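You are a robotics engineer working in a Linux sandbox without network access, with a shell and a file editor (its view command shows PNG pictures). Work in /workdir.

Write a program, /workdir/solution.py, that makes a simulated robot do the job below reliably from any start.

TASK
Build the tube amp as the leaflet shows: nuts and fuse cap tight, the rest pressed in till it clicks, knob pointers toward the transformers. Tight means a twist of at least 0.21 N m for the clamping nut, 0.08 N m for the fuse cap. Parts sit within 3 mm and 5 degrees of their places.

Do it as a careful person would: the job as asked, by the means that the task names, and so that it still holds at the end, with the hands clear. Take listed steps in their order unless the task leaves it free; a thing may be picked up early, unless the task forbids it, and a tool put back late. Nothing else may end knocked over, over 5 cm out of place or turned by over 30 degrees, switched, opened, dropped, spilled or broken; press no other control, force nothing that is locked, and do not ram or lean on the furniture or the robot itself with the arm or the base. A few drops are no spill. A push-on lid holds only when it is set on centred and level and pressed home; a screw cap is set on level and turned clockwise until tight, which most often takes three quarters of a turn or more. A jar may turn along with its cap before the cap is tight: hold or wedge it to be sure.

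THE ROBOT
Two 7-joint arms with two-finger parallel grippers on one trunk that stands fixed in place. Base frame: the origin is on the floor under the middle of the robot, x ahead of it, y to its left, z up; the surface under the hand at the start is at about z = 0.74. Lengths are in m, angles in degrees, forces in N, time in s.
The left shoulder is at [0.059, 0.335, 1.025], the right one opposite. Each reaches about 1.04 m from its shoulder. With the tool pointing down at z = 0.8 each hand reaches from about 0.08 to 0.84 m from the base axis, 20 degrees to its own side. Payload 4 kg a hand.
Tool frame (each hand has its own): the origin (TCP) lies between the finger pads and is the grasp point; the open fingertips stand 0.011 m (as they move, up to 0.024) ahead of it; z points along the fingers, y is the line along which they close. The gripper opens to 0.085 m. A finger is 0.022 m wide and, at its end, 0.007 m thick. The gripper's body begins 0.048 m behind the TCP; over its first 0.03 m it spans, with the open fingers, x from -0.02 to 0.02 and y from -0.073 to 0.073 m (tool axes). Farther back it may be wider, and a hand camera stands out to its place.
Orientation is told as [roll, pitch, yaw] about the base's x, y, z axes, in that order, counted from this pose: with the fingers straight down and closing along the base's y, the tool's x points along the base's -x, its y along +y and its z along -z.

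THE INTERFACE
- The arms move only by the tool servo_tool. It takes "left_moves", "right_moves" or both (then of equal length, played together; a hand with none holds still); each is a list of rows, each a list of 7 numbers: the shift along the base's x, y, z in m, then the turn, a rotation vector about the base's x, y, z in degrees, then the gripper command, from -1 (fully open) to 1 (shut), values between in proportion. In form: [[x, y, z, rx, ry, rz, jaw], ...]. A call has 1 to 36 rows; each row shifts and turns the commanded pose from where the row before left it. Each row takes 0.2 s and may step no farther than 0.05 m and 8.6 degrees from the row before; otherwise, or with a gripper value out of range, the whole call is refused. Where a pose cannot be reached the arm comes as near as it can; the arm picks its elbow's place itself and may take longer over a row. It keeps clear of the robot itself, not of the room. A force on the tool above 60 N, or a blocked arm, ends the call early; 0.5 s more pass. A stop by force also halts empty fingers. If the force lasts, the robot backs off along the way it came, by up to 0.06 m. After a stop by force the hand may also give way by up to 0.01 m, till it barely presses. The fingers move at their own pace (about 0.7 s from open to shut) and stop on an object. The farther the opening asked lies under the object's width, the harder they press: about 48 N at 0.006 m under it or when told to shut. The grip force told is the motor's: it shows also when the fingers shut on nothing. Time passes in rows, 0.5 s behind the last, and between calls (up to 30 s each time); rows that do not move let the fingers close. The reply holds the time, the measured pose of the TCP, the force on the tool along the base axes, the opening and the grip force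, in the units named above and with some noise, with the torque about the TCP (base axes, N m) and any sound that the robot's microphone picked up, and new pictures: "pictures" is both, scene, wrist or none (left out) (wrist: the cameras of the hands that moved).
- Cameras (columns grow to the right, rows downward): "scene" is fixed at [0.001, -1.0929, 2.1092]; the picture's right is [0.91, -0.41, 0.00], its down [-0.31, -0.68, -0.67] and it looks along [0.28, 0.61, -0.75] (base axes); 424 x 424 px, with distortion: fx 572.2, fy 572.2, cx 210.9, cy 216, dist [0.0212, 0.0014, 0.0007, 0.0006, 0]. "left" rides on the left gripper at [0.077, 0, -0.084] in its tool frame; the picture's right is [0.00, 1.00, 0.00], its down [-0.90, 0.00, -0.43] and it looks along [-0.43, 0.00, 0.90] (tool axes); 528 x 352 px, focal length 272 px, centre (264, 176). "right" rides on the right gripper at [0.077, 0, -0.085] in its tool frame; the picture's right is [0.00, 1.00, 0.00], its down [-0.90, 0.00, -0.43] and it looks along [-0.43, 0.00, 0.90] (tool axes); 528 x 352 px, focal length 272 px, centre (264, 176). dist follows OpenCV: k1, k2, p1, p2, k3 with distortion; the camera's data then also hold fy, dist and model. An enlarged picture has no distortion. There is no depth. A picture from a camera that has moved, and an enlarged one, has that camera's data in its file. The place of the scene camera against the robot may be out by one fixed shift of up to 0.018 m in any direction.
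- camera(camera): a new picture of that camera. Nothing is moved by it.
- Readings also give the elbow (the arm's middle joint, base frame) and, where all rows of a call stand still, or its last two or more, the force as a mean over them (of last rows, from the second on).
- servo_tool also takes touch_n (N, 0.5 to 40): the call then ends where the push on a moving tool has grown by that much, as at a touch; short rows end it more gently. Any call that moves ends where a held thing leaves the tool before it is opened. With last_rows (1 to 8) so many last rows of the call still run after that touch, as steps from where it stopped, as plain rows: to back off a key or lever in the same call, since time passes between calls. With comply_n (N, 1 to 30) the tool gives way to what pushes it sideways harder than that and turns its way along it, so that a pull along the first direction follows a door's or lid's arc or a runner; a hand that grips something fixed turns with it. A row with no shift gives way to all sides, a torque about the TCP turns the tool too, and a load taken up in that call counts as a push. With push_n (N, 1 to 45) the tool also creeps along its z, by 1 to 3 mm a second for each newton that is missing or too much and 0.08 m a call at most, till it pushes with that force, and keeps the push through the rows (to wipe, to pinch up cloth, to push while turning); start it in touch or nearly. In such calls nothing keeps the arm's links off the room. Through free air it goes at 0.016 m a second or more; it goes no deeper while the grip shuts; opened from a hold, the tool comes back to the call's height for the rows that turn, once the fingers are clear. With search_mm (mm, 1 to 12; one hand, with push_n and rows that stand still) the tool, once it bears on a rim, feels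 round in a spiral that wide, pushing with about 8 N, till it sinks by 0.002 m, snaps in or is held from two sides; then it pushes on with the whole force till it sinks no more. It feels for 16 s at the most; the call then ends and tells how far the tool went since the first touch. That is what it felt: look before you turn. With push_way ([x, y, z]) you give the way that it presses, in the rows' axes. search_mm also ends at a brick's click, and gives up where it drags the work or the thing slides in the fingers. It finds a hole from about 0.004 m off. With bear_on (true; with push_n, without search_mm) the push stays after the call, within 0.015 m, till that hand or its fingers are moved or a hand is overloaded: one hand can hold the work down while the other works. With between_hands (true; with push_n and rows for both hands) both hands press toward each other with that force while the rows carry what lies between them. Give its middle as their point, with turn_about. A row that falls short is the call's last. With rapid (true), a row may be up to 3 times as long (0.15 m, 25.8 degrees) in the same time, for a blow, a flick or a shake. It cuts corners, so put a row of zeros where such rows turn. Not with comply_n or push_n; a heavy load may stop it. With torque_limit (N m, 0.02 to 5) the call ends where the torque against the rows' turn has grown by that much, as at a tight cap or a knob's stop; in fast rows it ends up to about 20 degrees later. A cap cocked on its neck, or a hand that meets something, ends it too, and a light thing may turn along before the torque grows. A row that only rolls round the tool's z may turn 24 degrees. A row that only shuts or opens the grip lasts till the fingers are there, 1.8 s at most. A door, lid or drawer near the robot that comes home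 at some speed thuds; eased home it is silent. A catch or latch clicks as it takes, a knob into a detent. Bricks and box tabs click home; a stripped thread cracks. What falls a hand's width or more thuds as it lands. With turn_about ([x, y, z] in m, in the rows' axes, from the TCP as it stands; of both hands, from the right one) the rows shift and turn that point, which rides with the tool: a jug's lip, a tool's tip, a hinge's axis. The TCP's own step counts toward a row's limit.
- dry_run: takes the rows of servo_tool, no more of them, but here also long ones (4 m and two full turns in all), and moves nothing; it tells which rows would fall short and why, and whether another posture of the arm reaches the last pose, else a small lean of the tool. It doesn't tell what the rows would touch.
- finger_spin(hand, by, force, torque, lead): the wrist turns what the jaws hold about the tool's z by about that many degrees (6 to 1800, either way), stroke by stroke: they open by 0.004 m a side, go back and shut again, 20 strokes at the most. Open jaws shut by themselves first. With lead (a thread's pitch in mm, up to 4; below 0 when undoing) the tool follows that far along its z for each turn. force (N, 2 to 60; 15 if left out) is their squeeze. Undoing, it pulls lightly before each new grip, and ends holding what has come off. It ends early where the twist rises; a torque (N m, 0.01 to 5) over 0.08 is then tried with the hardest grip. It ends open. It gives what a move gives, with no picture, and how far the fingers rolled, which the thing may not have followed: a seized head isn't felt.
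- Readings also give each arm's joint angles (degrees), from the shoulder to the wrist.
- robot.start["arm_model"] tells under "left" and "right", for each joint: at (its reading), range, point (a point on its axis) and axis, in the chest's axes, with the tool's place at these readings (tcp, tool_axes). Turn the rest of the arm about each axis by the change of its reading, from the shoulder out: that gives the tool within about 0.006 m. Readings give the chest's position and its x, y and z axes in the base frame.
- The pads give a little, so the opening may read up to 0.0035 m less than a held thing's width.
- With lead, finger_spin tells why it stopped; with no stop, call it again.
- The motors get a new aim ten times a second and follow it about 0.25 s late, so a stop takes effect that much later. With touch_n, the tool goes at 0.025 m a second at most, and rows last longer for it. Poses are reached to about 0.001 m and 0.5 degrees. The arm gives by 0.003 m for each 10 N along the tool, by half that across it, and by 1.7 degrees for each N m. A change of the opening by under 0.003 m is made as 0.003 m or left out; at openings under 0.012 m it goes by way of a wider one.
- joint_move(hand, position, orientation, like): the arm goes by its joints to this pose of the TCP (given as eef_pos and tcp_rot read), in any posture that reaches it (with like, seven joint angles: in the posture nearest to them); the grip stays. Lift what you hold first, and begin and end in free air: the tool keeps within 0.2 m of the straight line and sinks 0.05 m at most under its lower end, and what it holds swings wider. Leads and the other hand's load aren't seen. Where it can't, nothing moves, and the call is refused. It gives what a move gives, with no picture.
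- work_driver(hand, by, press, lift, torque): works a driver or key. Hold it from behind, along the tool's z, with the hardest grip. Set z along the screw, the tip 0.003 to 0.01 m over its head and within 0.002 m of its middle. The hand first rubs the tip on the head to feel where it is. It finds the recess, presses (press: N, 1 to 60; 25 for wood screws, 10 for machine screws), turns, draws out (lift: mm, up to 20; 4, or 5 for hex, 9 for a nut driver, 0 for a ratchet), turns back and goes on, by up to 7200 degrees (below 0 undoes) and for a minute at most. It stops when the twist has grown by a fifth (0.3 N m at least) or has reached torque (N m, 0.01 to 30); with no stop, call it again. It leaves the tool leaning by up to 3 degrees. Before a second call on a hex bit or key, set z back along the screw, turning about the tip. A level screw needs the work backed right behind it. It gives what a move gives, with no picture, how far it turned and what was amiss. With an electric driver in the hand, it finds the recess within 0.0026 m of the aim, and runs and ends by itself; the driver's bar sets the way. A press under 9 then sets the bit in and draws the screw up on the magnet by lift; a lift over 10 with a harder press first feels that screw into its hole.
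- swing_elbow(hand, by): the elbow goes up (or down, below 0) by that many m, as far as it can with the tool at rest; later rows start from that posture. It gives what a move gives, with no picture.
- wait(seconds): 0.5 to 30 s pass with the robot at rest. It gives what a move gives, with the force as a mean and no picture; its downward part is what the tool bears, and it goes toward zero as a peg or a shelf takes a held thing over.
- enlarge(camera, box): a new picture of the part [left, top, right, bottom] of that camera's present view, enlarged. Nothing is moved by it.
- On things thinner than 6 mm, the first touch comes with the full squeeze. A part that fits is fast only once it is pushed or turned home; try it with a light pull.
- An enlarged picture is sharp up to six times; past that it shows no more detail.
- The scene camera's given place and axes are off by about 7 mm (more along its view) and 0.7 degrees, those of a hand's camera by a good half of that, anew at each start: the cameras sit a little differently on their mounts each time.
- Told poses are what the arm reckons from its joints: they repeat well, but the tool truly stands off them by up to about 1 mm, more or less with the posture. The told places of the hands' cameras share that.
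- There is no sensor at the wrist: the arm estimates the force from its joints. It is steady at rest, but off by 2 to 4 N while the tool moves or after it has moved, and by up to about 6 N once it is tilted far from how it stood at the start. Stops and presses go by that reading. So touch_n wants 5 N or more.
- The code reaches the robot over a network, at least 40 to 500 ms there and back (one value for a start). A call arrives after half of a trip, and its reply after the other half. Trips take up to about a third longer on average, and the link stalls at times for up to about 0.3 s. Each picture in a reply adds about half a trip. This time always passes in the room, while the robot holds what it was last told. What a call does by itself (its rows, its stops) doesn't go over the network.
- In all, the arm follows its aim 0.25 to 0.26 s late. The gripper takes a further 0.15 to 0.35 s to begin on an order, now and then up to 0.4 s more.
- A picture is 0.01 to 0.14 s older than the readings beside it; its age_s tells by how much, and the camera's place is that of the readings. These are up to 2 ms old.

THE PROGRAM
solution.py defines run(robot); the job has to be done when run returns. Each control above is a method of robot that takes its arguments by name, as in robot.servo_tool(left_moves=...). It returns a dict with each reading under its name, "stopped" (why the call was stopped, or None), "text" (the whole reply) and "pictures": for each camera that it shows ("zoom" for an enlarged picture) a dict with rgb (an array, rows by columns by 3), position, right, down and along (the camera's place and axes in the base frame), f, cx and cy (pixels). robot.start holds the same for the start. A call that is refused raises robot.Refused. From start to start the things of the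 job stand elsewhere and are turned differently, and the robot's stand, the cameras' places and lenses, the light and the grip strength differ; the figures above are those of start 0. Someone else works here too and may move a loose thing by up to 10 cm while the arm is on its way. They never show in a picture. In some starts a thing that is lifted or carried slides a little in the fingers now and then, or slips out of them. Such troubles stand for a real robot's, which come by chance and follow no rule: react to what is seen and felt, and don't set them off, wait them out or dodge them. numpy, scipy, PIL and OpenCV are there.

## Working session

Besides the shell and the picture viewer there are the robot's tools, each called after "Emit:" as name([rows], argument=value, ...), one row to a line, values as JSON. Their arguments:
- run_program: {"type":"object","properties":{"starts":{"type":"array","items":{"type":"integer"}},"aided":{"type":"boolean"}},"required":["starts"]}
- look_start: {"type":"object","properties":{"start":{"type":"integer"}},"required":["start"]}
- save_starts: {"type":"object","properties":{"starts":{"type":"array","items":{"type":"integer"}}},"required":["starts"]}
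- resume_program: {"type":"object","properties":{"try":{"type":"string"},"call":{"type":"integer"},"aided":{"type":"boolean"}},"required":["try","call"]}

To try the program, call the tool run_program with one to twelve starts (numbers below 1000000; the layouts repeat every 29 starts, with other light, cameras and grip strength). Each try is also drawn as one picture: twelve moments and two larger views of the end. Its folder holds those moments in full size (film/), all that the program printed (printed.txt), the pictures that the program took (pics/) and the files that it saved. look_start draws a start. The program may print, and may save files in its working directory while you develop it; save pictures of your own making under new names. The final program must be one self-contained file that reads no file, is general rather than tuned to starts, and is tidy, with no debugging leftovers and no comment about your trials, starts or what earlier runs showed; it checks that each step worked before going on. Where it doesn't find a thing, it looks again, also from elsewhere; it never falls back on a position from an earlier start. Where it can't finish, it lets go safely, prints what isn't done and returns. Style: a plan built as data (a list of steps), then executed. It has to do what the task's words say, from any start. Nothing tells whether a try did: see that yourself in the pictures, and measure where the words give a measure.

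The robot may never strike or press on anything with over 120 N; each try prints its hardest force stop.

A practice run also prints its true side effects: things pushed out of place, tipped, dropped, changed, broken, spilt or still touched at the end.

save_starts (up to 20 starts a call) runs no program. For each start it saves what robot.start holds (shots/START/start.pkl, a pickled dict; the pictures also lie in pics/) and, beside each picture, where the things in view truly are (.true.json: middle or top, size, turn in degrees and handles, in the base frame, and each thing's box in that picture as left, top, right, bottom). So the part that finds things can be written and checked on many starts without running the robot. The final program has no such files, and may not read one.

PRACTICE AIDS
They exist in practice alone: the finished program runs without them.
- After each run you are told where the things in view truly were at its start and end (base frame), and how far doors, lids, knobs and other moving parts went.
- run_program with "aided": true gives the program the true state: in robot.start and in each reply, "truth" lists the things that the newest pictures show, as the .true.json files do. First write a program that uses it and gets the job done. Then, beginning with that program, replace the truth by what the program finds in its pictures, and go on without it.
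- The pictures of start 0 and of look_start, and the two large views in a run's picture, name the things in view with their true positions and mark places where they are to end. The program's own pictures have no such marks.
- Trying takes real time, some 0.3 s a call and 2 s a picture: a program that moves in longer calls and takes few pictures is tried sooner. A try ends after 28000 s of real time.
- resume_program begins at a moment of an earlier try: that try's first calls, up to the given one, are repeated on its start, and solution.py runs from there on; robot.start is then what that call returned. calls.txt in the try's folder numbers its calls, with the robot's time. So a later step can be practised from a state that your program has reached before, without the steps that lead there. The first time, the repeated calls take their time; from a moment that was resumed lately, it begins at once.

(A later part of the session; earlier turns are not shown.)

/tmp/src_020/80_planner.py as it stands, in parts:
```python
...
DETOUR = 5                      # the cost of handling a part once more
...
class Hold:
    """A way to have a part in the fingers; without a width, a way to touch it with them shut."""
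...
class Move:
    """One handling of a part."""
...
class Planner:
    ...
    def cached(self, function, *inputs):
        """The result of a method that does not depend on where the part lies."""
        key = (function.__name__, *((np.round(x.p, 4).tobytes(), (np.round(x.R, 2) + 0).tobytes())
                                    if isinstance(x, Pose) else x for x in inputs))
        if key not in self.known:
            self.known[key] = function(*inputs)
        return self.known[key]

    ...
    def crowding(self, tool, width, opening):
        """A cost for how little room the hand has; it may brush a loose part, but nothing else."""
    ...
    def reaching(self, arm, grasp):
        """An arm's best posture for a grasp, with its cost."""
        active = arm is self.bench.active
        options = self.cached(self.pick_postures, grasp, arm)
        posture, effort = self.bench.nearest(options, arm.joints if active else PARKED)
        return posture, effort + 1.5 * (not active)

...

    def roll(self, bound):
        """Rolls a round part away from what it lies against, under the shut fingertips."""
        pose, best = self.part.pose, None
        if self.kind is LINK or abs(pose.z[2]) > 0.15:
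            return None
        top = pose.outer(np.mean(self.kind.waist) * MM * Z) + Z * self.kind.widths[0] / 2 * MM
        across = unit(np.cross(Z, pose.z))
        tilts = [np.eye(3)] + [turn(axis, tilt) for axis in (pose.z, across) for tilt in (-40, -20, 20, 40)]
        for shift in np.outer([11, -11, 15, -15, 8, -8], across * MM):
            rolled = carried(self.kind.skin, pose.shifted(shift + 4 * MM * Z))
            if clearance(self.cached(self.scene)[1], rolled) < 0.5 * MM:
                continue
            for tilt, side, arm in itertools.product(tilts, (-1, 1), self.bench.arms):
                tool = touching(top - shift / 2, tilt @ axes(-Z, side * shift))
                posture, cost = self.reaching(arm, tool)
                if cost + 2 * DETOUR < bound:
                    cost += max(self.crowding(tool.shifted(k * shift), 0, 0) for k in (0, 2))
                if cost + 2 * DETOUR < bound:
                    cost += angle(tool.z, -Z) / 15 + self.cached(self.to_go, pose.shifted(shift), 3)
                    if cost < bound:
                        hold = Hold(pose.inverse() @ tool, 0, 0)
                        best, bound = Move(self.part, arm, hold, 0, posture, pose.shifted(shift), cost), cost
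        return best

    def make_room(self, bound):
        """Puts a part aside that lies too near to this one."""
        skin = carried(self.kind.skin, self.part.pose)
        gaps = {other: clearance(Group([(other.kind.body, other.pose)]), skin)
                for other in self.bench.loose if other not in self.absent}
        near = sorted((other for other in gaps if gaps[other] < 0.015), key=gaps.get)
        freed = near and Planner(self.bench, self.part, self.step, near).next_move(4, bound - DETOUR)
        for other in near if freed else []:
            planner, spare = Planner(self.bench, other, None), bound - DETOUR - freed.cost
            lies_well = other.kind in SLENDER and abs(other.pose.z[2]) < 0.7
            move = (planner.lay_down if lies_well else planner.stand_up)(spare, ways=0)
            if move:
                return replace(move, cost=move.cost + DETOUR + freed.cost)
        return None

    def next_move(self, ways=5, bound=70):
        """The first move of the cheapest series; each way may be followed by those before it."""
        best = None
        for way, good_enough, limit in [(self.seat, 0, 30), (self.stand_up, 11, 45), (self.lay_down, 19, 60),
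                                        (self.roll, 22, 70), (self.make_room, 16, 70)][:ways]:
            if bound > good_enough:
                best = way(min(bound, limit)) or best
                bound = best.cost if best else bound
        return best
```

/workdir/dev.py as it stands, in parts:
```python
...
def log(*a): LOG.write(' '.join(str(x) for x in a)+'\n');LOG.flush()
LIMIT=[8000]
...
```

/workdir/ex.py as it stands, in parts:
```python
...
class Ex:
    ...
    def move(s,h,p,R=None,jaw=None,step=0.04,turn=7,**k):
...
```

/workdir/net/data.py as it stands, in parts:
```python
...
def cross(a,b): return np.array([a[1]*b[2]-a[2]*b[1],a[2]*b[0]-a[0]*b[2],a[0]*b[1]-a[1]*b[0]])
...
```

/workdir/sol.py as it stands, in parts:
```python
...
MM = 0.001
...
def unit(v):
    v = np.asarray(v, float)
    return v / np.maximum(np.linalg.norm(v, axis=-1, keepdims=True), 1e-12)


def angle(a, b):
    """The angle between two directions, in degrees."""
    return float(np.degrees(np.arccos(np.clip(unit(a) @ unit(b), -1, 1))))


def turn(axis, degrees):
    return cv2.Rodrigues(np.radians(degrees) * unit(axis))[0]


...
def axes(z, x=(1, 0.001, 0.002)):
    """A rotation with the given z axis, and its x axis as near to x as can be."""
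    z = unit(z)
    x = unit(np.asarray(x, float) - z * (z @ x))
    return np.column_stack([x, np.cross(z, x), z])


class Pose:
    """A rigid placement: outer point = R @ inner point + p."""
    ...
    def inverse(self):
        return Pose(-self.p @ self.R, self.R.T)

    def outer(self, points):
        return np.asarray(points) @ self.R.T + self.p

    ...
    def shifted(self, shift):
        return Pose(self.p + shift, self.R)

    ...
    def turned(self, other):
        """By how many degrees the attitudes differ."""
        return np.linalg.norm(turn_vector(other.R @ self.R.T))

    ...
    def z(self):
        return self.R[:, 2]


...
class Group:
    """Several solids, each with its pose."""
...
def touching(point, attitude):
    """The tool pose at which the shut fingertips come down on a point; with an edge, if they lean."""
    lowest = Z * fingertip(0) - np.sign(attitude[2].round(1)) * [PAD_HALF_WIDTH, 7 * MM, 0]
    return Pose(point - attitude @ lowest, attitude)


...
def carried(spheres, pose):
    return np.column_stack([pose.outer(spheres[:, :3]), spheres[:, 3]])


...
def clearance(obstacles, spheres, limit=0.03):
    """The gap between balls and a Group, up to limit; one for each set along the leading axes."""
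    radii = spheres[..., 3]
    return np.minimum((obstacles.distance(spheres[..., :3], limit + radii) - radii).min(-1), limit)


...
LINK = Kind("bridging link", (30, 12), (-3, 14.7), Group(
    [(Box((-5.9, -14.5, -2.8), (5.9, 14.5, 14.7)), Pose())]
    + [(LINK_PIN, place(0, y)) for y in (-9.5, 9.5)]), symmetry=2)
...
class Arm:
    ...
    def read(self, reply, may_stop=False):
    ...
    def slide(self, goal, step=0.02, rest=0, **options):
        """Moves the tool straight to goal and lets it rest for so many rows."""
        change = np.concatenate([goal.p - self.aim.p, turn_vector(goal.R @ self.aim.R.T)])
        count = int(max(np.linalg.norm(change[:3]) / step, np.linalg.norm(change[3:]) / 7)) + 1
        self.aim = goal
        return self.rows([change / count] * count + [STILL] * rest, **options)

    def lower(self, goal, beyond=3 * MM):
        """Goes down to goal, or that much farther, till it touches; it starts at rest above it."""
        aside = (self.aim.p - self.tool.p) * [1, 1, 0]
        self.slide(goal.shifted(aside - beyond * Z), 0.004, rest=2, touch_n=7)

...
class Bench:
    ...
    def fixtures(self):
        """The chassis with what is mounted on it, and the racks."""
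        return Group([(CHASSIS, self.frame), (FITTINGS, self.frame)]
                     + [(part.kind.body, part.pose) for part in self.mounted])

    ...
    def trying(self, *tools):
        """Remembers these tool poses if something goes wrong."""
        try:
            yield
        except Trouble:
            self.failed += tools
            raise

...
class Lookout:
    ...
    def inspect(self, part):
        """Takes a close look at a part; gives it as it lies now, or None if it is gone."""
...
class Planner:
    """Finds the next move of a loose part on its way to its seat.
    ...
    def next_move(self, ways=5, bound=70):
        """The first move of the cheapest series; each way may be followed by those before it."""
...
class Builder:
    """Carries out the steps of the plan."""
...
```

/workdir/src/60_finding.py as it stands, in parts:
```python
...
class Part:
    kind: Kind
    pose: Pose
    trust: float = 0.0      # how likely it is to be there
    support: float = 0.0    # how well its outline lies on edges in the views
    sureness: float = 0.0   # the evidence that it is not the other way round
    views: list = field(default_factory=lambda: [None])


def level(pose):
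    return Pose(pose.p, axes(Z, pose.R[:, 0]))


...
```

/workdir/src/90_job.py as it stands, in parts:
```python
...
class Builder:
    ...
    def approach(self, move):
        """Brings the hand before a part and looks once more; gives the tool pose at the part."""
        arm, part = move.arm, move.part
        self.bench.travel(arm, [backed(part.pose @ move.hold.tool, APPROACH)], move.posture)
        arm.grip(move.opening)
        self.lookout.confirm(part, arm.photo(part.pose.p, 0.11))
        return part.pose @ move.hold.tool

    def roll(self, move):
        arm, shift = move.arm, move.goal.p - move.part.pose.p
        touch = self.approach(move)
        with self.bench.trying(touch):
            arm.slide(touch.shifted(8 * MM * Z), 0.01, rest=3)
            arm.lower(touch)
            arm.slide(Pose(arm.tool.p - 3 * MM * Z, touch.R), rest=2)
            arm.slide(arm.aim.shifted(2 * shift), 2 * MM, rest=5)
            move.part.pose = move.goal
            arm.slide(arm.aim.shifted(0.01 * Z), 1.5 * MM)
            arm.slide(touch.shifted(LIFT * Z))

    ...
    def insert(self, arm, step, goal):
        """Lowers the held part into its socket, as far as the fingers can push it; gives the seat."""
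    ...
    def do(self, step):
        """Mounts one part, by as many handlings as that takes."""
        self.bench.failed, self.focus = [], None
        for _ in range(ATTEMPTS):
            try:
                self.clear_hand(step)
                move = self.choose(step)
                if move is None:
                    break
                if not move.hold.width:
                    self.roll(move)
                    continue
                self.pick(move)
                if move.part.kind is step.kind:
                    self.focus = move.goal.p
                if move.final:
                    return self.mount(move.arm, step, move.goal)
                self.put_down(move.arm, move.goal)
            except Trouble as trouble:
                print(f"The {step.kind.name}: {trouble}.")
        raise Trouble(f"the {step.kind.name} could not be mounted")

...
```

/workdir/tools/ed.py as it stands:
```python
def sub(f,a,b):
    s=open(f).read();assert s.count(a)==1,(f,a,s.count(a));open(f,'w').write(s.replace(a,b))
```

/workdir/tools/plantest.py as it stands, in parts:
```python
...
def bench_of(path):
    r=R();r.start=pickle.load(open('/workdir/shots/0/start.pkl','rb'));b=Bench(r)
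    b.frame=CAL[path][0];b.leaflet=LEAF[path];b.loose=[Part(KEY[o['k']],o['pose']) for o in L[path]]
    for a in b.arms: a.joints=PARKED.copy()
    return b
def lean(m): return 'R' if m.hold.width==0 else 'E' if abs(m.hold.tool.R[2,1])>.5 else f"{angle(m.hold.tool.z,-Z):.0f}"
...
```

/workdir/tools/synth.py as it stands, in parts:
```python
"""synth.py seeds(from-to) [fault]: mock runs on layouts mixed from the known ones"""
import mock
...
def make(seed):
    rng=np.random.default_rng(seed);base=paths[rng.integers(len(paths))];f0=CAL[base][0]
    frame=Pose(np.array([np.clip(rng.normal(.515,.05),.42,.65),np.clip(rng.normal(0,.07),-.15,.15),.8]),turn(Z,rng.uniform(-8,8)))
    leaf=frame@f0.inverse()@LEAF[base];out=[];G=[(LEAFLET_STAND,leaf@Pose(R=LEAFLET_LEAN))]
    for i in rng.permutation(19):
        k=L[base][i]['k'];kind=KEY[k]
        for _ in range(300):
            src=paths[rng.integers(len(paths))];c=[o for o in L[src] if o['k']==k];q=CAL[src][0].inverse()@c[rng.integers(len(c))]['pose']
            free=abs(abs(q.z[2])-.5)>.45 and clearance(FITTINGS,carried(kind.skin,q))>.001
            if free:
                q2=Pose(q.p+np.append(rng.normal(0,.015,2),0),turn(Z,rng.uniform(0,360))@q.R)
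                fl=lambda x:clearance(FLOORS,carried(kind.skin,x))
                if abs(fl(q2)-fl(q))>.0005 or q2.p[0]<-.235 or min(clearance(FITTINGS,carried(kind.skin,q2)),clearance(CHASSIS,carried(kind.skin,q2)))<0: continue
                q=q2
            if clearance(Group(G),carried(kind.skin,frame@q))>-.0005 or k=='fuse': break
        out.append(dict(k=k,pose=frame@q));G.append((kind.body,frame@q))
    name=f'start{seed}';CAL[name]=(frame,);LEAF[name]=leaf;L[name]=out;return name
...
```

```bash
cd /workdir/tools && export OMP_NUM_THREADS=1 OPENBLAS_NUM_THREADS=1 && python3 - <<'E'
from ed import sub
sub('synth.py','G=[(LEAFLET_STAND,leaf@Pose(R=LEAFLET_LEAN))]','G=[(LEAFLET_STAND,leaf@Pose(R=LEAFLET_LEAN)),(CLOTH,frame)]')
E
cat > synplan.py <<'E'
"""synplan.py from-to | a,b,c : planner only, on synthetic layouts; prints the parts with no move"""
from synth import *
np.set_printoptions(precision=2,suppress=True)
def test(seed,show=False):
    b=bench_of(make(seed));t0=time.time()
    for i,step in enumerate(PLAN):
        part=[p for p in b.loose if p.kind is step.kind][0];s='';q=b.frame.inverse()@part.pose
        for k in range(7):
            m=Planner(b,part,step).next_move()
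            if m is None: break
            b.active=m.arm;m.arm.joints=m.posture
            s+=f"{'' if m.part is part else '('+m.part.kind.name+')'}{m.arm.side[0]}{lean(m)}{'F' if m.final else 'S' if m.goal.z[2]>.9 else 'L'}{m.cost:.0f} ";m.part.pose=m.goal
            if m.final: break
        if m is None or not m.final or show and 'R' in s:
            sk=carried(part.kind.skin,part.pose)
            near=[(o.kind.name,round(g*1e3)) for o in b.loose if o is not part and (g:=clearance(Group([(o.kind.body,o.pose)]),sk))<.02]
            print(seed,i,step.kind.name,s,'NONE' if m is None else '' if m.final else 'LOOP',(q.p*1e3).round(),q.z,'fix',round(clearance(b.fixtures(),sk)*1e3),near,'frame',b.frame.p[:2],flush=True)
        part.pose=b.frame@step.seat;b.loose.remove(part);b.mounted.append(part)
if __name__=='__main__':
    a=sys.argv[1];t0=time.time()
    for seed in (range(int(a.split('-')[0]),int(a.split('-')[1])+1) if '-' in a else map(int,a.split(','))): test(seed,'-' not in a)
    print('done',a,round(time.time()-t0))
E
(timeout 560 python3 synplan.py 100-129 > /tmp/p1.txt 2>&1 &  timeout 560 python3 synplan.py 200-229 > /tmp/p2.txt 2>&1; wait); cat /tmp/p1.txt /tmp/p2.txt
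```

```text
110 9 bridging link  NONE [ -55. -165.  -42.] [0.97 0.26 0.03] fix 3 [] frame [0.52 0.09]
```

```bash
cd /workdir && export OMP_NUM_THREADS=1 OPENBLAS_NUM_THREADS=1 && python3 - <<'E'
import sys;sys.path.insert(0,'tools')
from ed import sub
s=open('src/80_planner.py').read()
a=s.index('    def roll(self, bound):');b=s.index('    def make_room')
s=s[:a]+'''    def nudge(self, bound):
        """Rolls or drags the part away from what it lies against, under the shut fingertips."""
        pose, rolls, best = self.part.pose, self.part.rolls, None
        skin = carried(self.kind.skin, pose)
        top = np.append(pose.outer(np.mean(self.kind.waist) * MM * Z)[:2], skin[:, 2].max())
        if rolls:
            shifts = np.outer([11, -11, 15, -15, 8, -8], unit(np.cross(Z, pose.z)) * MM)
        else:
            shifts = [turn(Z, bearing) @ X * 16 * MM for bearing in range(0, 360, 45)]
        for shift in shifts:
            if clearance(self.cached(self.scene)[1], carried(skin, Pose(shift + 4 * MM * Z))) < 0.5 * MM:
                continue
            tilts = [np.eye(3)] + [turn(axis, tilt) for axis in (X, Y) for tilt in (-40, -20, 20, 40)]
            for tilt, side, arm in itertools.product(tilts, (-1, 1), self.bench.arms):
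                tool = touching(top - rolls * shift / 2, axes(-Z, side * shift) @ tilt)
                posture, cost = self.reaching(arm, tool)
                cost += 0 if rolls else DETOUR
                if cost + 2 * DETOUR < bound:
                    cost += max(self.crowding(tool.shifted(k * shift), 0, 0) for k in (0, 1 + rolls))
                if cost + 2 * DETOUR < bound:
                    cost += angle(tool.z, -Z) / 15 + self.cached(self.to_go, pose.shifted(shift), 3)
                    if cost < bound:
                        hold = Hold(pose.inverse() @ tool, 0, 0)
                        best, bound = Move(self.part, arm, hold, 0, posture, pose.shifted(shift), cost), cost
        return best

'''+s[b:]
s=s.replace('(self.roll, 22, 70)','(self.nudge, 22, 70)')
open('src/80_planner.py','w').write(s)
sub('src/60_finding.py','''    views: list = field(default_factory=lambda: [None])
''','''    views: list = field(default_factory=lambda: [None])

    @property
    def rolls(self):
        return bool(self.kind is not LINK and abs(self.pose.z[2]) < 0.15)
''')
sub('src/90_job.py','''    def roll(self, move):
        arm, shift = move.arm, move.goal.p - move.part.pose.p
        touch = self.approach(move)
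        with self.bench.trying(touch):
            arm.slide(touch.shifted(8 * MM * Z), 0.01, rest=3)
            arm.lower(touch)
            arm.slide(Pose(arm.tool.p - 3 * MM * Z, touch.R), rest=2)
            arm.slide(arm.aim.shifted(2 * shift), 2 * MM, rest=5)
''','''    def nudge(self, move):
        """Strokes a part to its goal; a part that rolls goes half as far as the fingertips."""
        arm, stroke = move.arm, (move.goal.p - move.part.pose.p) * (1 + move.part.rolls)
        touch = self.approach(move)
        with self.bench.trying(touch):
            arm.slide(touch.shifted(8 * MM * Z), 0.01, rest=3)
            arm.lower(touch)
            arm.slide(Pose(arm.tool.p - 3 * MM * Z, touch.R), rest=2)
            arm.slide(arm.aim.shifted(stroke), 2 * MM, rest=5)
''')
sub('src/90_job.py','self.roll(move)','self.nudge(move)')
E
python3 build.py; cd tools; (timeout 560 python3 synplan.py 110,201 > /tmp/p1.txt 2>&1; timeout 400 python3 plantest.py 0,1,2,3,4,5,6,7,8,9,10,11,12,13 >> /tmp/p1.txt 2>&1) & timeout 560 python3 plantest.py 14,15,16,17,18,19,20,21,22,23,24,25,26,27,28 > /tmp/p2.txt 2>&1; wait; cut -c1-330 /tmp/p1.txt /tmp/p2.txt
```

```text
110 9 bridging link rRL33 rEL23 r45F12   [ -55. -165.  -42.] [0.97 0.26 0.03] fix -5 [] frame [0.52 0.09]
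done 110,201 116
0 42s nut:r45S16 l0F4 nut:l60S16 r0F3 link:r135L37 r60F15 [14s] power:l90L18 r45F9 [14s] 
1 10s nut:r60S15 r0F2 link:r45F16 shiel:l45F17 power:l60S15 l0F2 
2 37s capac:r60F13 link:r90L23 r35F14 [20s] small:l45F16 shiel:r90L15 r45F7 [8s] 
3 28s link:l52F17 power:l90L18 l45F7 [15s] power:lRL17 l60F9 
4 11s nut:r15S11 r0F2 capac:r60F15 link:r35F13 shiel:l60F16 
5 21s power:l90L17 l45F7 [14s] recti:l60F15 
6 151s fuse:l15F14 [77s] nut:l90L24 r60S14 l0F4 [38s] jewel:r90L25 r30F16 [15s] link:rEL26 r35F12 shiel:rEL19 r45F7 recti:l110L17 l45F7 
7 71s nut:l45S11 l0F1 capac:rEL18 r45F7 [10s] shiel:l90L15 l60F8 [32s] shiel:r90L21 r45F7 [10s] power:l110L17 r45F8 [13s] 
14 19s link:l35F14 shiel:r90L18 r45F8 [10s] 
15 45s nut:l30S13 l0F2 capac:r90L16 r45F7 [8s] link:r110L28 r40F13 [21s] small:l60S14 l0F1 recti:l90L17 l45F9 
16 28s capac:r90L16 r45F7 [11s] link:r45F15 small:l90L18 l45F7 power:lRL19 l60F12 
17 44s cap:l60S15 r0F3 nut:l30S15 l0F1 link:(tube shield)r90L19 r45F12 [15s] shiel:l60F14 power:r90L18 r45F7 [15s] 
18 108s cap:r75L22 r60S12 r0F2 [68s] nut:l45S10 l0F2 capac:r110L17 r45F8 [9s] link:r135L30 r60F13 [11s] power:r90L15 r45F8 [12s] 
19 28s link:r90L20 r40F12 small:l90L21 r45F10 shiel:l60F13 power:l90L19 r45F9 [15s] 
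20 196s nut:l90L22 l45S13 l0F2 [74s] small:lEL23 r45F9 [29s] small:rRL26 l90L20 r45F9 [20s] shiel:r60F15 power:(rectifier tube)l75L27 l110L17 l45F8 [65s] 
21 34s capac:r90L16 r45F7 [9s] capac:l90L18 r45F8 [9s] link:r40F16 small:r90L19 r45F7 small:l110L18 r45F9 
```

```bash
cd /workdir; ps aux --sort=-%cpu | head -5 | cut -c1-150; uptime; free -m; export OMP_NUM_THREADS=1 OPENBLAS_NUM_THREADS=1; cd tools; time python3 plantest.py 0
```

```text
USER       PID %CPU %MEM    VSZ   RSS TTY      STAT START   TIME COMMAND
root      3641  0.4  0.0      0     0 ?        I    07:48   0:45 [kdamond.0]
root         1  0.2  0.3  67188 14376 ?        S<Ll Jan03   2:17 /process_api --firecracker-init --addr 0.0.0.0:2024 --max-ws-buffer-size 32768 --bloc
643       1040  0.0  0.0   7676  1128 ?        Sl   Jan03   0:04 line_io_tools/binary_backend --uid 1000 --gid 1000 --startup-timeout 60 --env {"AWS_C
 10:32:45 up 13:47,  0 users,  load average: 1.28, 1.81, 1.65
               total        used        free      shared  buff/cache   available
Mem:            3984         328        3446          13         446        3656
Swap:              0           0           0
0 39s nut:r45S16 l0F4 nut:l60S16 r0F3 link:r135L37 r60F15 [13s] power:l90L18 r45F9 [13s] 
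real	0m39.532s
user	0m39.409s
sys	0m0.108s
```

```bash
cd /workdir && cat >> dev.py <<'E'
def drag_test():
    def do(s,step):
        part=s.lookout.inspect([p for p in s.bench.loose if p.kind is step.kind][0]);p0=part.pose
        m=sol.Planner(s.bench,part,step).nudge(70)
        if not m: return log('DRAG none')
        s.nudge(m);part=s.lookout.inspect(part);log('DRAG',step.kind.name,(m.goal.p-p0.p)*1e3,part and (part.pose.p-p0.p)*1e3,part and part.pose.turned(p0))
    sol.Builder.do=do
E
cat > solution.py <<'E'
import sys,os
sys.path.insert(0,"/workdir")
import dev
def run(robot):
    if os.getcwd().endswith('start4'):
        dev.drag_test();dev.LIMIT[0]=5000
        return dev.run(robot,steps=[9,10,8])
    dev.LIMIT[0]=10500
    dev.run(robot,steps=range(19))
E
export OMP_NUM_THREADS=1 OPENBLAS_NUM_THREADS=1; cd tools; (timeout 500 python3 mock.py 3 > /tmp/p1.txt 2>&1 & timeout 500 python3 synth.py 110-110 > /tmp/p2.txt 2>&1; wait); cut -c1-500 /tmp/p1.txt /tmp/p2.txt; df -h /workdir | tail -1; du -sh /workdir/runs
```

```text
3 31s t1358 n486 p220 
110 49s t1512 n528 p228 9:link rRL34 rEL23 r45F12 [26s]
/dev/vda        252G  3.2G   78G   4% /
1.7G	/workdir/runs
```

Emit:
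run_program(starts=[97,31,38,40,42,44,46,48,50,52,4])

```text
start 97: the program ran to its end; ended at 2373 s after 1066 calls; force stops 0; side effects: none; picture: runs/021_start97/film.png
truly, at the start (base frame, m): ring transformer middle [0.452, 0.251, 0.765], turned 110.0 degrees; ring transformer middle [0.321, -0.034, 0.761], turned 40.0 degrees; cartridge fuse middle [0.522, 0.163, 0.768], turned -85.0 degrees; clamping nut middle [0.337, 0.252, 0.76], turned 29.0 degrees; can capacitor middle [0.642, -0.354, 0.776], turned -85.0 degrees; power tube middle [0.747, 0.262, 0.754], turned 6.0 degrees; small tube middle [0.511, 0.286, 0.784], turned -85.0 degrees; tube shield middle [0.456, -0.34, 0.766], turned 36.0 degrees; pointer knob middle [0.38, -0.221, 0.762], turned 22.0 degrees; clamping nut middle [0.298, 0.139, 0.754], turned 88.0 degrees; can capacitor middle [0.389, -0.407, 0.766], turned -26.0 degrees; power tube middle [0.686, -0.013, 0.755], turned 4.0 degrees; small tube middle [0.645, 0.323, 0.75], turned -17.0 degrees; tube shield middle [0.379, -0.126, 0.766], turned -95.0 degrees; pointer knob middle [0.334, -0.333, 0.754], turned 93.0 degrees; rectifier tube middle [0.591, 0.231, 0.802], turned -85.0 degrees
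truly, at the end (base frame, m): ring transformer middle [0.584, -0.138, 0.813], turned 61.0 degrees; ring transformer middle [0.565, 0.071, 0.813], turned 83.0 degrees; cartridge fuse middle [0.584, -0.033, 0.816], turned -94.0 degrees; clamping nut middle [0.583, -0.138, 0.834], turned -62.0 degrees; can capacitor middle [0.584, -0.078, 0.824], turned -99.0 degrees; power tube middle [0.514, 0.028, 0.843], turned 132.0 degrees; small tube middle [0.472, -0.089, 0.828], turned -102.0 degrees; tube shield middle [0.472, -0.089, 0.83], turned -52.0 degrees; pointer knob middle [0.48, -0.154, 0.812], turned -85.0 degrees; clamping nut middle [0.565, 0.071, 0.834], turned -39.0 degrees; can capacitor middle [0.576, 0.012, 0.824], turned -73.0 degrees; power tube middle [0.526, -0.104, 0.843], turned -156.0 degrees; small tube middle [0.464, 0.004, 0.828], turned -128.0 degrees; tube shield middle [0.464, 0.004, 0.83], turned 52.0 degrees; pointer knob middle [0.461, 0.069, 0.812], turned -86.0 degrees; rectifier tube middle [0.522, -0.038, 0.849], turned -134.0 degrees

start 31: the program ran to its end; ended at 2386 s after 1119 calls; force stops 0; side effects: none; picture: runs/021_start31/film.png
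truly, at the start (base frame, m): ring transformer middle [0.342, 0.305, 0.762], turned 154.0 degrees; ring transformer middle [0.347, 0.007, 0.765], turned 90.0 degrees; cartridge fuse middle [0.523, 0.149, 0.768], turned -85.0 degrees; clamping nut middle [0.315, 0.214, 0.76], turned -169.0 degrees; can capacitor middle [0.39, -0.189, 0.766], turned -26.0 degrees; power tube middle [0.734, 0.311, 0.754], turned -1.0 degrees; small tube middle [0.375, 0.196, 0.762], turned 152.0 degrees; tube shield middle [0.653, -0.1, 0.765], turned -21.0 degrees; pointer knob middle [0.5, -0.411, 0.762], turned 28.0 degrees; clamping nut middle [0.303, 0.147, 0.754], turned -34.0 degrees; can capacitor middle [0.582, -0.312, 0.766], turned -59.0 degrees; power tube middle [0.676, 0.107, 0.755], turned -3.0 degrees; small tube middle [0.384, 0.349, 0.75], turned -55.0 degrees; tube shield middle [0.666, -0.343, 0.765], turned -84.0 degrees; pointer knob middle [0.413, -0.307, 0.762], turned -54.0 degrees; rectifier tube middle [0.592, 0.217, 0.802], turned -85.0 degrees
truly, at the end (base frame, m): ring transformer middle [0.55, -0.127, 0.818], turned 41.0 degrees; ring transformer middle [0.449, 0.057, 0.818], turned 173.0 degrees; cartridge fuse middle [0.508, -0.03, 0.821], turned -74.0 degrees; clamping nut middle [0.549, -0.128, 0.839], turned 117.0 degrees; can capacitor middle [0.526, -0.072, 0.829], turned -35.0 degrees; power tube middle [0.734, 0.311, 0.754], turned -1.0 degrees; small tube middle [0.365, 0.247, 0.762], turned 152.0 degrees; tube shield middle [0.641, -0.051, 0.765], turned -22.0 degrees; pointer knob middle [0.499, -0.462, 0.75], turned -47.0 degrees; clamping nut middle [0.449, 0.057, 0.839], turned -64.0 degrees; can capacitor middle [0.483, 0.007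, 0.829], turned -53.0 degrees; power tube middle [0.676, 0.107, 0.755], turned -3.0 degrees; small tube middle [0.386, 0.362, 0.75], turned -84.0 degrees; tube shield middle [0.65, -0.252, 0.765], turned 95.0 degrees; pointer knob middle [0.399, -0.257, 0.762], turned -54.0 degrees; rectifier tube middle [0.582, 0.267, 0.802], turned -85.0 degrees
FAILED 9 bridging link

start 38: the program ran to its end; ended at 2207 s after 992 calls; force stops 0; side effects: none; picture: runs/021_start38/film.png
truly, at the start (base frame, m): ring transformer middle [0.365, 0.308, 0.765], turned 122.0 degrees; ring transformer middle [0.314, 0.152, 0.765], turned 179.0 degrees; cartridge fuse middle [0.474, 0.203, 0.768], turned -87.0 degrees; clamping nut middle [0.279, 0.276, 0.76], turned -93.0 degrees; can capacitor middle [0.57, -0.189, 0.766], turned -35.0 degrees; power tube middle [0.543, 0.331, 0.795], turned -87.0 degrees; small tube middle [0.256, 0.388, 0.75], turned 103.0 degrees; tube shield middle [0.339, -0.3, 0.766], turned -42.0 degrees; pointer knob middle [0.601, -0.314, 0.762], turned -20.0 degrees; clamping nut middle [0.414, 0.193, 0.76], turned -151.0 degrees; can capacitor middle [0.332, -0.353, 0.766], turned -81.0 degrees; power tube middle [0.402, 0.241, 0.767], turned -122.0 degrees; small tube middle [0.628, 0.372, 0.75], turned -144.0 degrees; tube shield middle [0.659, -0.281, 0.754], turned -20.0 degrees; pointer knob middle [0.379, -0.313, 0.762], turned -97.0 degrees; rectifier tube middle [0.65, 0.305, 0.757], turned -144.0 degrees
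truly, at the end (base frame, m): ring transformer middle [0.513, 0.111, 0.813], turned 108.0 degrees; ring transformer middle [0.522, -0.099, 0.813], turned 100.0 degrees; cartridge fuse middle [0.528, 0.005, 0.816], turned -116.0 degrees; clamping nut middle [0.523, -0.1, 0.834], turned 169.0 degrees; can capacitor middle [0.526, -0.04, 0.824], turned -49.0 degrees; power tube middle [0.461, 0.069, 0.843], turned -97.0 degrees; tube shield middle [0.414, -0.047, 0.83], turned -136.0 degrees; pointer knob middle [0.409, 0.112, 0.812], turned -87.0 degrees; clamping nut middle [0.513, 0.11, 0.834], turned 162.0 degrees; can capacitor middle [0.522, 0.05, 0.824], turned -47.0 degrees; power tube middle [0.467, -0.063, 0.843], turned 59.0 degrees; small tube middle [0.41, 0.047, 0.828], turned -125.0 degrees; tube shield middle [0.41, 0.047, 0.83], turned -71.0 degrees; pointer knob middle [0.419, -0.112, 0.812], turned -87.0 degrees; rectifier tube middle [0.466, 0.003, 0.849], turned -151.0 degrees; fuse cap middle [0.528, 0.006, 0.824], turned -123.0 degrees

start 40: the program ran to its end; ended at 2430 s after 1113 calls; force stops 0; side effects: none; picture: runs/021_start40/film.png
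truly, at the start (base frame, m): ring transformer middle [0.506, 0.239, 0.765], turned -96.0 degrees; ring transformer middle [0.353, 0.055, 0.763], turned 113.0 degrees; cartridge fuse middle [0.574, 0.119, 0.768], turned -96.0 degrees; clamping nut middle [0.547, 0.296, 0.753], turned -166.0 degrees; can capacitor middle [0.507, -0.464, 0.754], turned -38.0 degrees; power tube middle [0.426, 0.285, 0.766], turned -157.0 degrees; small tube middle [0.573, 0.363, 0.75], turned -71.0 degrees; tube shield middle [0.406, -0.087, 0.766], turned -41.0 degrees; pointer knob middle [0.565, -0.33, 0.762], turned -153.0 degrees; clamping nut middle [0.359, 0.137, 0.754], turned -26.0 degrees; can capacitor middle [0.424, -0.314, 0.766], turned 60.0 degrees; power tube middle [0.463, 0.142, 0.767], turned 6.0 degrees; small tube middle [0.58, 0.181, 0.784], turned -96.0 degrees; tube shield middle [0.332, -0.325, 0.766], turned -31.0 degrees; pointer knob middle [0.356, -0.212, 0.762], turned -43.0 degrees; rectifier tube middle [0.628, 0.316, 0.758], turned 110.0 degrees
truly, at the end (base frame, m): ring transformer middle [0.574, -0.187, 0.813], turned -161.0 degrees; ring transformer middle [0.598, 0.021, 0.813], turned -125.0 degrees; cartridge fuse middle [0.596, -0.083, 0.816], turned -152.0 degrees; clamping nut middle [0.574, -0.187, 0.834], turned 65.0 degrees; can capacitor middle [0.597, -0.039, 0.824], turned 35.0 degrees; power tube middle [0.525, -0.142, 0.843], turned 80.0 degrees; small tube middle [0.486, -0.024, 0.828], turned 106.0 degrees; tube shield middle [0.476, -0.117, 0.83], turned -19.0 degrees; pointer knob middle [0.47, -0.182, 0.812], turned -95.0 degrees; clamping nut middle [0.598, 0.022, 0.834], turned -94.0 degrees; can capacitor middle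 [0.587, -0.128, 0.824], turned 111.0 degrees; power tube middle [0.54, -0.011, 0.843], turned 111.0 degrees; small tube middle [0.476, -0.117, 0.828], turned -157.0 degrees; tube shield middle [0.486, -0.024, 0.83], turned -24.0 degrees; pointer knob middle [0.496, 0.04, 0.812], turned -96.0 degrees; rectifier tube middle [0.535, -0.077, 0.849], turned -75.0 degrees

start 42: the program ran to its end; ended at 2546 s after 1071 calls; force stops 1, the hardest at 94 N; side effects: none; picture: runs/021_start42/film.png
truly, at the start (base frame, m): ring transformer middle [0.533, 0.191, 0.765], turned 116.0 degrees; ring transformer middle [0.396, 0.017, 0.765], turned -71.0 degrees; cartridge fuse middle [0.584, 0.081, 0.768], turned -94.0 degrees; clamping nut middle [0.399, 0.233, 0.76], turned -117.0 degrees; can capacitor middle [0.473, -0.298, 0.766], turned 49.0 degrees; power tube middle [0.629, 0.284, 0.755], turned 53.0 degrees; small tube middle [0.586, 0.278, 0.75], turned -133.0 degrees; tube shield middle [0.671, -0.217, 0.765], turned -60.0 degrees; pointer knob middle [0.43, -0.152, 0.762], turned 168.0 degrees; clamping nut middle [0.406, -0.054, 0.76], turned -87.0 degrees; can capacitor middle [0.473, -0.399, 0.766], turned -100.0 degrees; power tube middle [0.659, 0.075, 0.795], turned -94.0 degrees; small tube middle [0.464, 0.237, 0.762], turned -78.0 degrees; tube shield middle [0.653, -0.315, 0.766], turned 46.0 degrees; pointer knob middle [0.326, -0.399, 0.754], turned 84.0 degrees; rectifier tube middle [0.663, 0.137, 0.802], turned -94.0 degrees
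truly, at the end (base frame, m): ring transformer middle [0.612, -0.016, 0.813], turned 156.0 degrees; ring transformer middle [0.596, -0.226, 0.813], turned -154.0 degrees; cartridge fuse middle [0.613, -0.122, 0.816], turned -124.0 degrees; clamping nut middle [0.596, -0.226, 0.834], turned 137.0 degrees; can capacitor middle [0.606, -0.166, 0.824], turned 97.0 degrees; power tube middle [0.545, -0.183, 0.843], turned -54.0 degrees; small tube middle [0.494, -0.16, 0.828], turned -136.0 degrees; tube shield middle [0.501, -0.066, 0.83], turned 116.0 degrees; pointer knob middle [0.508, -0.002, 0.812], turned -93.0 degrees; clamping nut middle [0.611, -0.017, 0.834], turned -136.0 degrees; can capacitor middle [0.613, -0.077, 0.824], turned -72.0 degrees; power tube middle [0.555, -0.051, 0.843], turned -103.0 degrees; small tube middle [0.501, -0.066, 0.828], turned -56.0 degrees; tube shield middle [0.494, -0.16, 0.83], turned -96.0 degrees; pointer knob middle [0.491, -0.225, 0.812], turned -93.0 degrees; rectifier tube middle [0.552, -0.117, 0.849], turned -124.0 degrees

start 44: the program ran to its end; ended at 2264 s after 1061 calls; force stops 0; side effects: none; picture: runs/021_start44/film.png
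truly, at the start (base frame, m): ring transformer middle [0.502, 0.251, 0.765], turned -95.0 degrees; ring transformer middle [0.349, 0.023, 0.765], turned -58.0 degrees; cartridge fuse middle [0.556, 0.181, 0.768], turned -94.0 degrees; clamping nut middle [0.391, 0.363, 0.754], turned -173.0 degrees; can capacitor middle [0.703, -0.42, 0.754], turned -59.0 degrees; power tube middle [0.72, 0.371, 0.755], turned -139.0 degrees; small tube middle [0.563, 0.305, 0.784], turned -94.0 degrees; tube shield middle [0.38, -0.455, 0.754], turned -127.0 degrees; pointer knob middle [0.31, -0.278, 0.756], turned 0.0 degrees; clamping nut middle [0.374, 0.095, 0.76], turned 55.0 degrees; can capacitor middle [0.467, -0.284, 0.766], turned -30.0 degrees; power tube middle [0.45, 0.178, 0.767], turned 79.0 degrees; small tube middle [0.408, 0.27, 0.762], turned 167.0 degrees; tube shield middle [0.365, -0.247, 0.766], turned -127.0 degrees; pointer knob middle [0.402, -0.056, 0.762], turned 71.0 degrees; rectifier tube middle [0.629, 0.236, 0.781], turned -85.0 degrees
truly, at the end (base frame, m): ring transformer middle [0.571, -0.125, 0.813], turned -109.0 degrees; ring transformer middle [0.585, 0.084, 0.813], turned 21.0 degrees; cartridge fuse middle [0.588, -0.021, 0.816], turned -104.0 degrees; clamping nut middle [0.571, -0.125, 0.834], turned 59.0 degrees; can capacitor middle [0.587, 0.024, 0.824], turned -5.0 degrees; power tube middle [0.52, -0.083, 0.843], turned 51.0 degrees; small tube middle [0.475, 0.033, 0.828], turned -104.0 degrees; tube shield middle [0.475, 0.033, 0.83], turned -18.0 degrees; pointer knob middle [0.467, -0.126, 0.812], turned -97.0 degrees; clamping nut middle [0.585, 0.084, 0.834], turned 83.0 degrees; can capacitor middle [0.581, -0.064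, 0.825], turned -87.0 degrees; power tube middle [0.528, 0.049, 0.843], turned -52.0 degrees; tube shield middle [0.469, -0.061, 0.83], turned 110.0 degrees; pointer knob middle [0.481, 0.098, 0.812], turned -94.0 degrees; rectifier tube middle [0.526, -0.017, 0.849], turned -169.0 degrees; fuse cap middle [0.588, -0.021, 0.824], turned 171.0 degrees

start 46: the program ran to its end; ended at 2664 s after 1067 calls; force stops 0; side effects: none; picture: runs/021_start46/film.png
truly, at the start (base frame, m): ring transformer middle [0.415, 0.388, 0.765], turned -87.0 degrees; ring transformer middle [0.419, 0.293, 0.765], turned -87.0 degrees; cartridge fuse middle [0.5, 0.28, 0.768], turned -87.0 degrees; clamping nut middle [0.319, 0.443, 0.754], turned -53.0 degrees; can capacitor middle [0.335, -0.25, 0.766], turned -34.0 degrees; power tube middle [0.569, 0.407, 0.795], turned -87.0 degrees; small tube middle [0.494, 0.404, 0.784], turned -87.0 degrees; tube shield middle [0.344, 0.058, 0.766], turned -50.0 degrees; pointer knob middle [0.34, -0.073, 0.762], turned -106.0 degrees; clamping nut middle [0.304, 0.307, 0.76], turned 106.0 degrees; can capacitor middle [0.345, -0.019, 0.766], turned -158.0 degrees; power tube middle [0.307, 0.208, 0.766], turned 28.0 degrees; small tube middle [0.497, 0.342, 0.784], turned -87.0 degrees; tube shield middle [0.41, -0.239, 0.766], turned -108.0 degrees; pointer knob middle [0.496, -0.178, 0.762], turned 128.0 degrees; rectifier tube middle [0.347, 0.374, 0.77], turned 11.0 degrees
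truly, at the end (base frame, m): ring transformer middle [0.54, 0.187, 0.813], turned -147.0 degrees; ring transformer middle [0.548, -0.023, 0.813], turned -128.0 degrees; cartridge fuse middle [0.553, 0.082, 0.816], turned -118.0 degrees; clamping nut middle [0.548, -0.023, 0.834], turned 176.0 degrees; can capacitor middle [0.547, 0.127, 0.824], turned -62.0 degrees; power tube middle [0.486, 0.145, 0.843], turned -175.0 degrees; small tube middle [0.435, 0.124, 0.828], turned 176.0 degrees; tube shield middle [0.439, 0.03, 0.83], turned -133.0 degrees; pointer knob middle [0.434, 0.189, 0.812], turned -88.0 degrees; clamping nut middle [0.539, 0.187, 0.834], turned 16.0 degrees; can capacitor middle [0.551, 0.037, 0.824], turned -70.0 degrees; power tube middle [0.492, 0.013, 0.843], turned -31.0 degrees; small tube middle [0.439, 0.03, 0.828], turned -166.0 degrees; tube shield middle [0.435, 0.124, 0.83], turned -86.0 degrees; pointer knob middle [0.444, -0.035, 0.812], turned -88.0 degrees; rectifier tube middle [0.491, 0.079, 0.849], turned 81.0 degrees

start 48: the program ran to its end; ended at 2072 s after 1015 calls; force stops 0; side effects: none; picture: runs/021_start48/film.png
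truly, at the start (base frame, m): ring transformer middle [0.505, 0.294, 0.765], turned 9.0 degrees; ring transformer middle [0.498, 0.192, 0.765], turned 105.0 degrees; cartridge fuse middle [0.562, 0.199, 0.768], turned -92.0 degrees; clamping nut middle [0.398, 0.353, 0.76], turned -120.0 degrees; can capacitor middle [0.402, -0.154, 0.766], turned -64.0 degrees; power tube middle [0.676, 0.353, 0.766], turned -124.0 degrees; small tube middle [0.476, 0.38, 0.75], turned 101.0 degrees; tube shield middle [0.418, -0.281, 0.766], turned -59.0 degrees; pointer knob middle [0.477, -0.249, 0.762], turned 57.0 degrees; clamping nut middle [0.401, 0.014, 0.76], turned 90.0 degrees; can capacitor middle [0.423, -0.35, 0.766], turned -13.0 degrees; power tube middle [0.41, 0.115, 0.767], turned 47.0 degrees; small tube middle [0.395, 0.277, 0.762], turned 6.0 degrees; tube shield middle [0.618, -0.297, 0.766], turned 62.0 degrees; pointer knob middle [0.665, -0.125, 0.762], turned -73.0 degrees; rectifier tube middle [0.639, 0.259, 0.802], turned -92.0 degrees
truly, at the end (base frame, m): ring transformer middle [0.595, 0.103, 0.813], turned 32.0 degrees; ring transformer middle [0.588, -0.108, 0.813], turned 68.0 degrees; cartridge fuse middle [0.602, -0.003, 0.816], turned -131.0 degrees; clamping nut middle [0.588, -0.107, 0.834], turned 156.0 degrees; can capacitor middle [0.598, 0.043, 0.824], turned 147.0 degrees; power tube middle [0.539, 0.065, 0.843], turned 82.0 degrees; small tube middle [0.487, 0.048, 0.828], turned -111.0 degrees; tube shield middle [0.484, -0.046, 0.83], turned -126.0 degrees; pointer knob middle [0.491, 0.113, 0.812], turned -91.0 degrees; clamping nut middle [0.594, 0.103, 0.834], turned 84.0 degrees; can capacitor middle [0.596, -0.047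, 0.824], turned -178.0 degrees; power tube middle [0.536, -0.067, 0.843], turned -50.0 degrees; tube shield middle [0.487, 0.048, 0.83], turned 64.0 degrees; pointer knob middle [0.484, -0.111, 0.812], turned -91.0 degrees; rectifier tube middle [0.539, -0.001, 0.849], turned -117.0 degrees; fuse cap middle [0.601, -0.002, 0.824], turned 39.0 degrees

start 50: the program ran to its end; ended at 2280 s after 1023 calls; force stops 0; side effects: none; picture: runs/021_start50/film.png
truly, at the start (base frame, m): ring transformer middle [0.422, 0.256, 0.765], turned -96.0 degrees; ring transformer middle [0.395, 0.187, 0.765], turned 69.0 degrees; cartridge fuse middle [0.49, 0.137, 0.768], turned -96.0 degrees; clamping nut middle [0.31, 0.23, 0.76], turned 89.0 degrees; can capacitor middle [0.575, -0.355, 0.761], turned -44.0 degrees; power tube middle [0.577, 0.254, 0.795], turned -96.0 degrees; tube shield middle [0.517, -0.265, 0.766], turned 41.0 degrees; pointer knob middle [0.325, -0.148, 0.762], turned 31.0 degrees; clamping nut middle [0.341, 0.118, 0.76], turned -4.0 degrees; can capacitor middle [0.255, -0.355, 0.766], turned -68.0 degrees; power tube middle [0.322, 0.034, 0.767], turned 95.0 degrees; small tube middle [0.46, 0.311, 0.758], turned 135.0 degrees; tube shield middle [0.563, -0.218, 0.766], turned -148.0 degrees; pointer knob middle [0.494, -0.328, 0.762], turned -110.0 degrees; rectifier tube middle [0.571, 0.192, 0.802], turned -96.0 degrees; fuse cap middle [0.266, -0.118, 0.765], turned 45.0 degrees
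truly, at the end (base frame, m): ring transformer middle [0.516, 0.04, 0.813], turned -121.0 degrees; ring transformer middle [0.496, -0.17, 0.813], turned 22.0 degrees; cartridge fuse middle [0.516, -0.066, 0.816], turned -112.0 degrees; clamping nut middle [0.516, 0.039, 0.834], turned 28.0 degrees; can capacitor middle [0.516, -0.021, 0.824], turned -141.0 degrees; power tube middle [0.459, 0.006, 0.843], turned -152.0 degrees; small tube middle [0.405, -0.008, 0.828], turned -103.0 degrees; tube shield middle [0.396, -0.102, 0.83], turned 6.0 degrees; pointer knob middle [0.392, -0.167, 0.812], turned -96.0 degrees; clamping nut middle [0.496, -0.17, 0.834], turned -74.0 degrees; can capacitor middle [0.508, -0.111, 0.824], turned -92.0 degrees; power tube middle [0.446, -0.126, 0.843], turned -55.0 degrees; tube shield middle [0.405, -0.008, 0.83], turned 130.0 degrees; pointer knob middle [0.413, 0.056, 0.812], turned -95.0 degrees; rectifier tube middle [0.454, -0.06, 0.849], turned -144.0 degrees; fuse cap middle [0.516, -0.066, 0.824], turned 52.0 degrees

start 52: the program ran to its end; ended at 2008 s after 953 calls; force stops 0; side effects: none; picture: runs/021_start52/film.png
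truly, at the start (base frame, m): ring transformer middle [0.471, 0.232, 0.765], turned -95.0 degrees; ring transformer middle [0.34, 0.017, 0.765], turned -139.0 degrees; cartridge fuse middle [0.533, 0.158, 0.768], turned -96.0 degrees; clamping nut middle [0.339, 0.248, 0.76], turned -81.0 degrees; can capacitor middle [0.471, -0.221, 0.766], turned -91.0 degrees; power tube middle [0.649, 0.344, 0.755], turned 89.0 degrees; small tube middle [0.418, 0.353, 0.75], turned 63.0 degrees; tube shield middle [0.458, -0.282, 0.766], turned -6.0 degrees; pointer knob middle [0.352, -0.364, 0.762], turned 45.0 degrees; clamping nut middle [0.483, 0.15, 0.76], turned 142.0 degrees; can capacitor middle [0.341, -0.102, 0.766], turned -77.0 degrees; power tube middle [0.37, 0.144, 0.767], turned 162.0 degrees; small tube middle [0.539, 0.219, 0.784], turned -96.0 degrees; tube shield middle [0.324, -0.192, 0.766], turned -102.0 degrees; pointer knob middle [0.53, -0.33, 0.762], turned -168.0 degrees; rectifier tube middle [0.614, 0.211, 0.802], turned -96.0 degrees
truly, at the end (base frame, m): ring transformer middle [0.557, 0.06, 0.813], turned -74.0 degrees; ring transformer middle [0.534, -0.15, 0.813], turned 170.0 degrees; cartridge fuse middle [0.556, -0.046, 0.816], turned -134.0 degrees; clamping nut middle [0.534, -0.149, 0.834], turned 177.0 degrees; can capacitor middle [0.547, -0.09, 0.824], turned 73.0 degrees; power tube middle [0.499, 0.027, 0.843], turned -137.0 degrees; tube shield middle [0.435, -0.08, 0.83], turned -122.0 degrees; pointer knob middle [0.454, 0.078, 0.812], turned -97.0 degrees; clamping nut middle [0.557, 0.059, 0.834], turned 79.0 degrees; can capacitor middle [0.556, -0.001, 0.824], turned -168.0 degrees; power tube middle [0.484, -0.105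, 0.843], turned 68.0 degrees; small tube middle [0.445, 0.013, 0.828], turned -146.0 degrees; tube shield middle [0.445, 0.013, 0.83], turned 53.0 degrees; pointer knob middle [0.43, -0.145, 0.812], turned -93.0 degrees; rectifier tube middle [0.494, -0.039, 0.849], turned -126.0 degrees; fuse cap middle [0.555, -0.046, 0.824], turned -58.0 degrees

start 4: the program ran to its end; ended at 398 s after 251 calls; force stops 0; side effects: none; picture: runs/021_start4/film.png
truly, at the start (base frame, m): ring transformer middle [0.374, 0.397, 0.765], turned 84.0 degrees; ring transformer middle [0.259, 0.244, 0.762], turned 89.0 degrees; cartridge fuse middle [0.475, 0.253, 0.768], turned -93.0 degrees; clamping nut middle [0.297, 0.368, 0.76], turned -14.0 degrees; can capacitor middle [0.286, -0.106, 0.766], turned -86.0 degrees; power tube middle [0.556, 0.373, 0.795], turned -93.0 degrees; small tube middle [0.387, 0.332, 0.762], turned 20.0 degrees; tube shield middle [0.43, -0.152, 0.766], turned -5.0 degrees; pointer knob middle [0.575, -0.277, 0.756], turned -56.0 degrees; clamping nut middle [0.265, 0.078, 0.76], turned 172.0 degrees; can capacitor middle [0.302, -0.063, 0.766], turned -111.0 degrees; power tube middle [0.55, 0.249, 0.795], turned -93.0 degrees; small tube middle [0.629, 0.389, 0.75], turned 8.0 degrees; tube shield middle [0.293, -0.165, 0.766], turned -118.0 degrees; pointer knob middle [0.5, -0.132, 0.762], turned -22.0 degrees; rectifier tube middle [0.515, 0.308, 0.77], turned 36.0 degrees
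truly, at the end (base frame, m): ring transformer middle [0.374, 0.397, 0.765], turned 84.0 degrees; ring transformer middle [0.259, 0.244, 0.762], turned 89.0 degrees; cartridge fuse middle [0.475, 0.253, 0.768], turned -93.0 degrees; clamping nut middle [0.297, 0.368, 0.76], turned -14.0 degrees; can capacitor middle [0.286, -0.106, 0.766], turned -86.0 degrees; power tube middle [0.556, 0.373, 0.795], turned -93.0 degrees; small tube middle [0.387, 0.332, 0.762], turned 20.0 degrees; tube shield middle [0.43, -0.152, 0.766], turned -5.0 degrees; pointer knob middle [0.575, -0.278, 0.756], turned -56.0 degrees; clamping nut middle [0.265, 0.078, 0.76], turned 172.0 degrees; can capacitor middle [0.302, -0.063, 0.766], turned -111.0 degrees; power tube middle [0.55, 0.249, 0.795], turned -93.0 degrees; small tube middle [0.629, 0.389, 0.75], turned 8.0 degrees; tube shield middle [0.293, -0.165, 0.766], turned -118.0 degrees; pointer knob middle [0.516, -0.133, 0.762], turned -22.0 degrees; rectifier tube middle [0.516, 0.308, 0.77], turned 21.0 degrees
```

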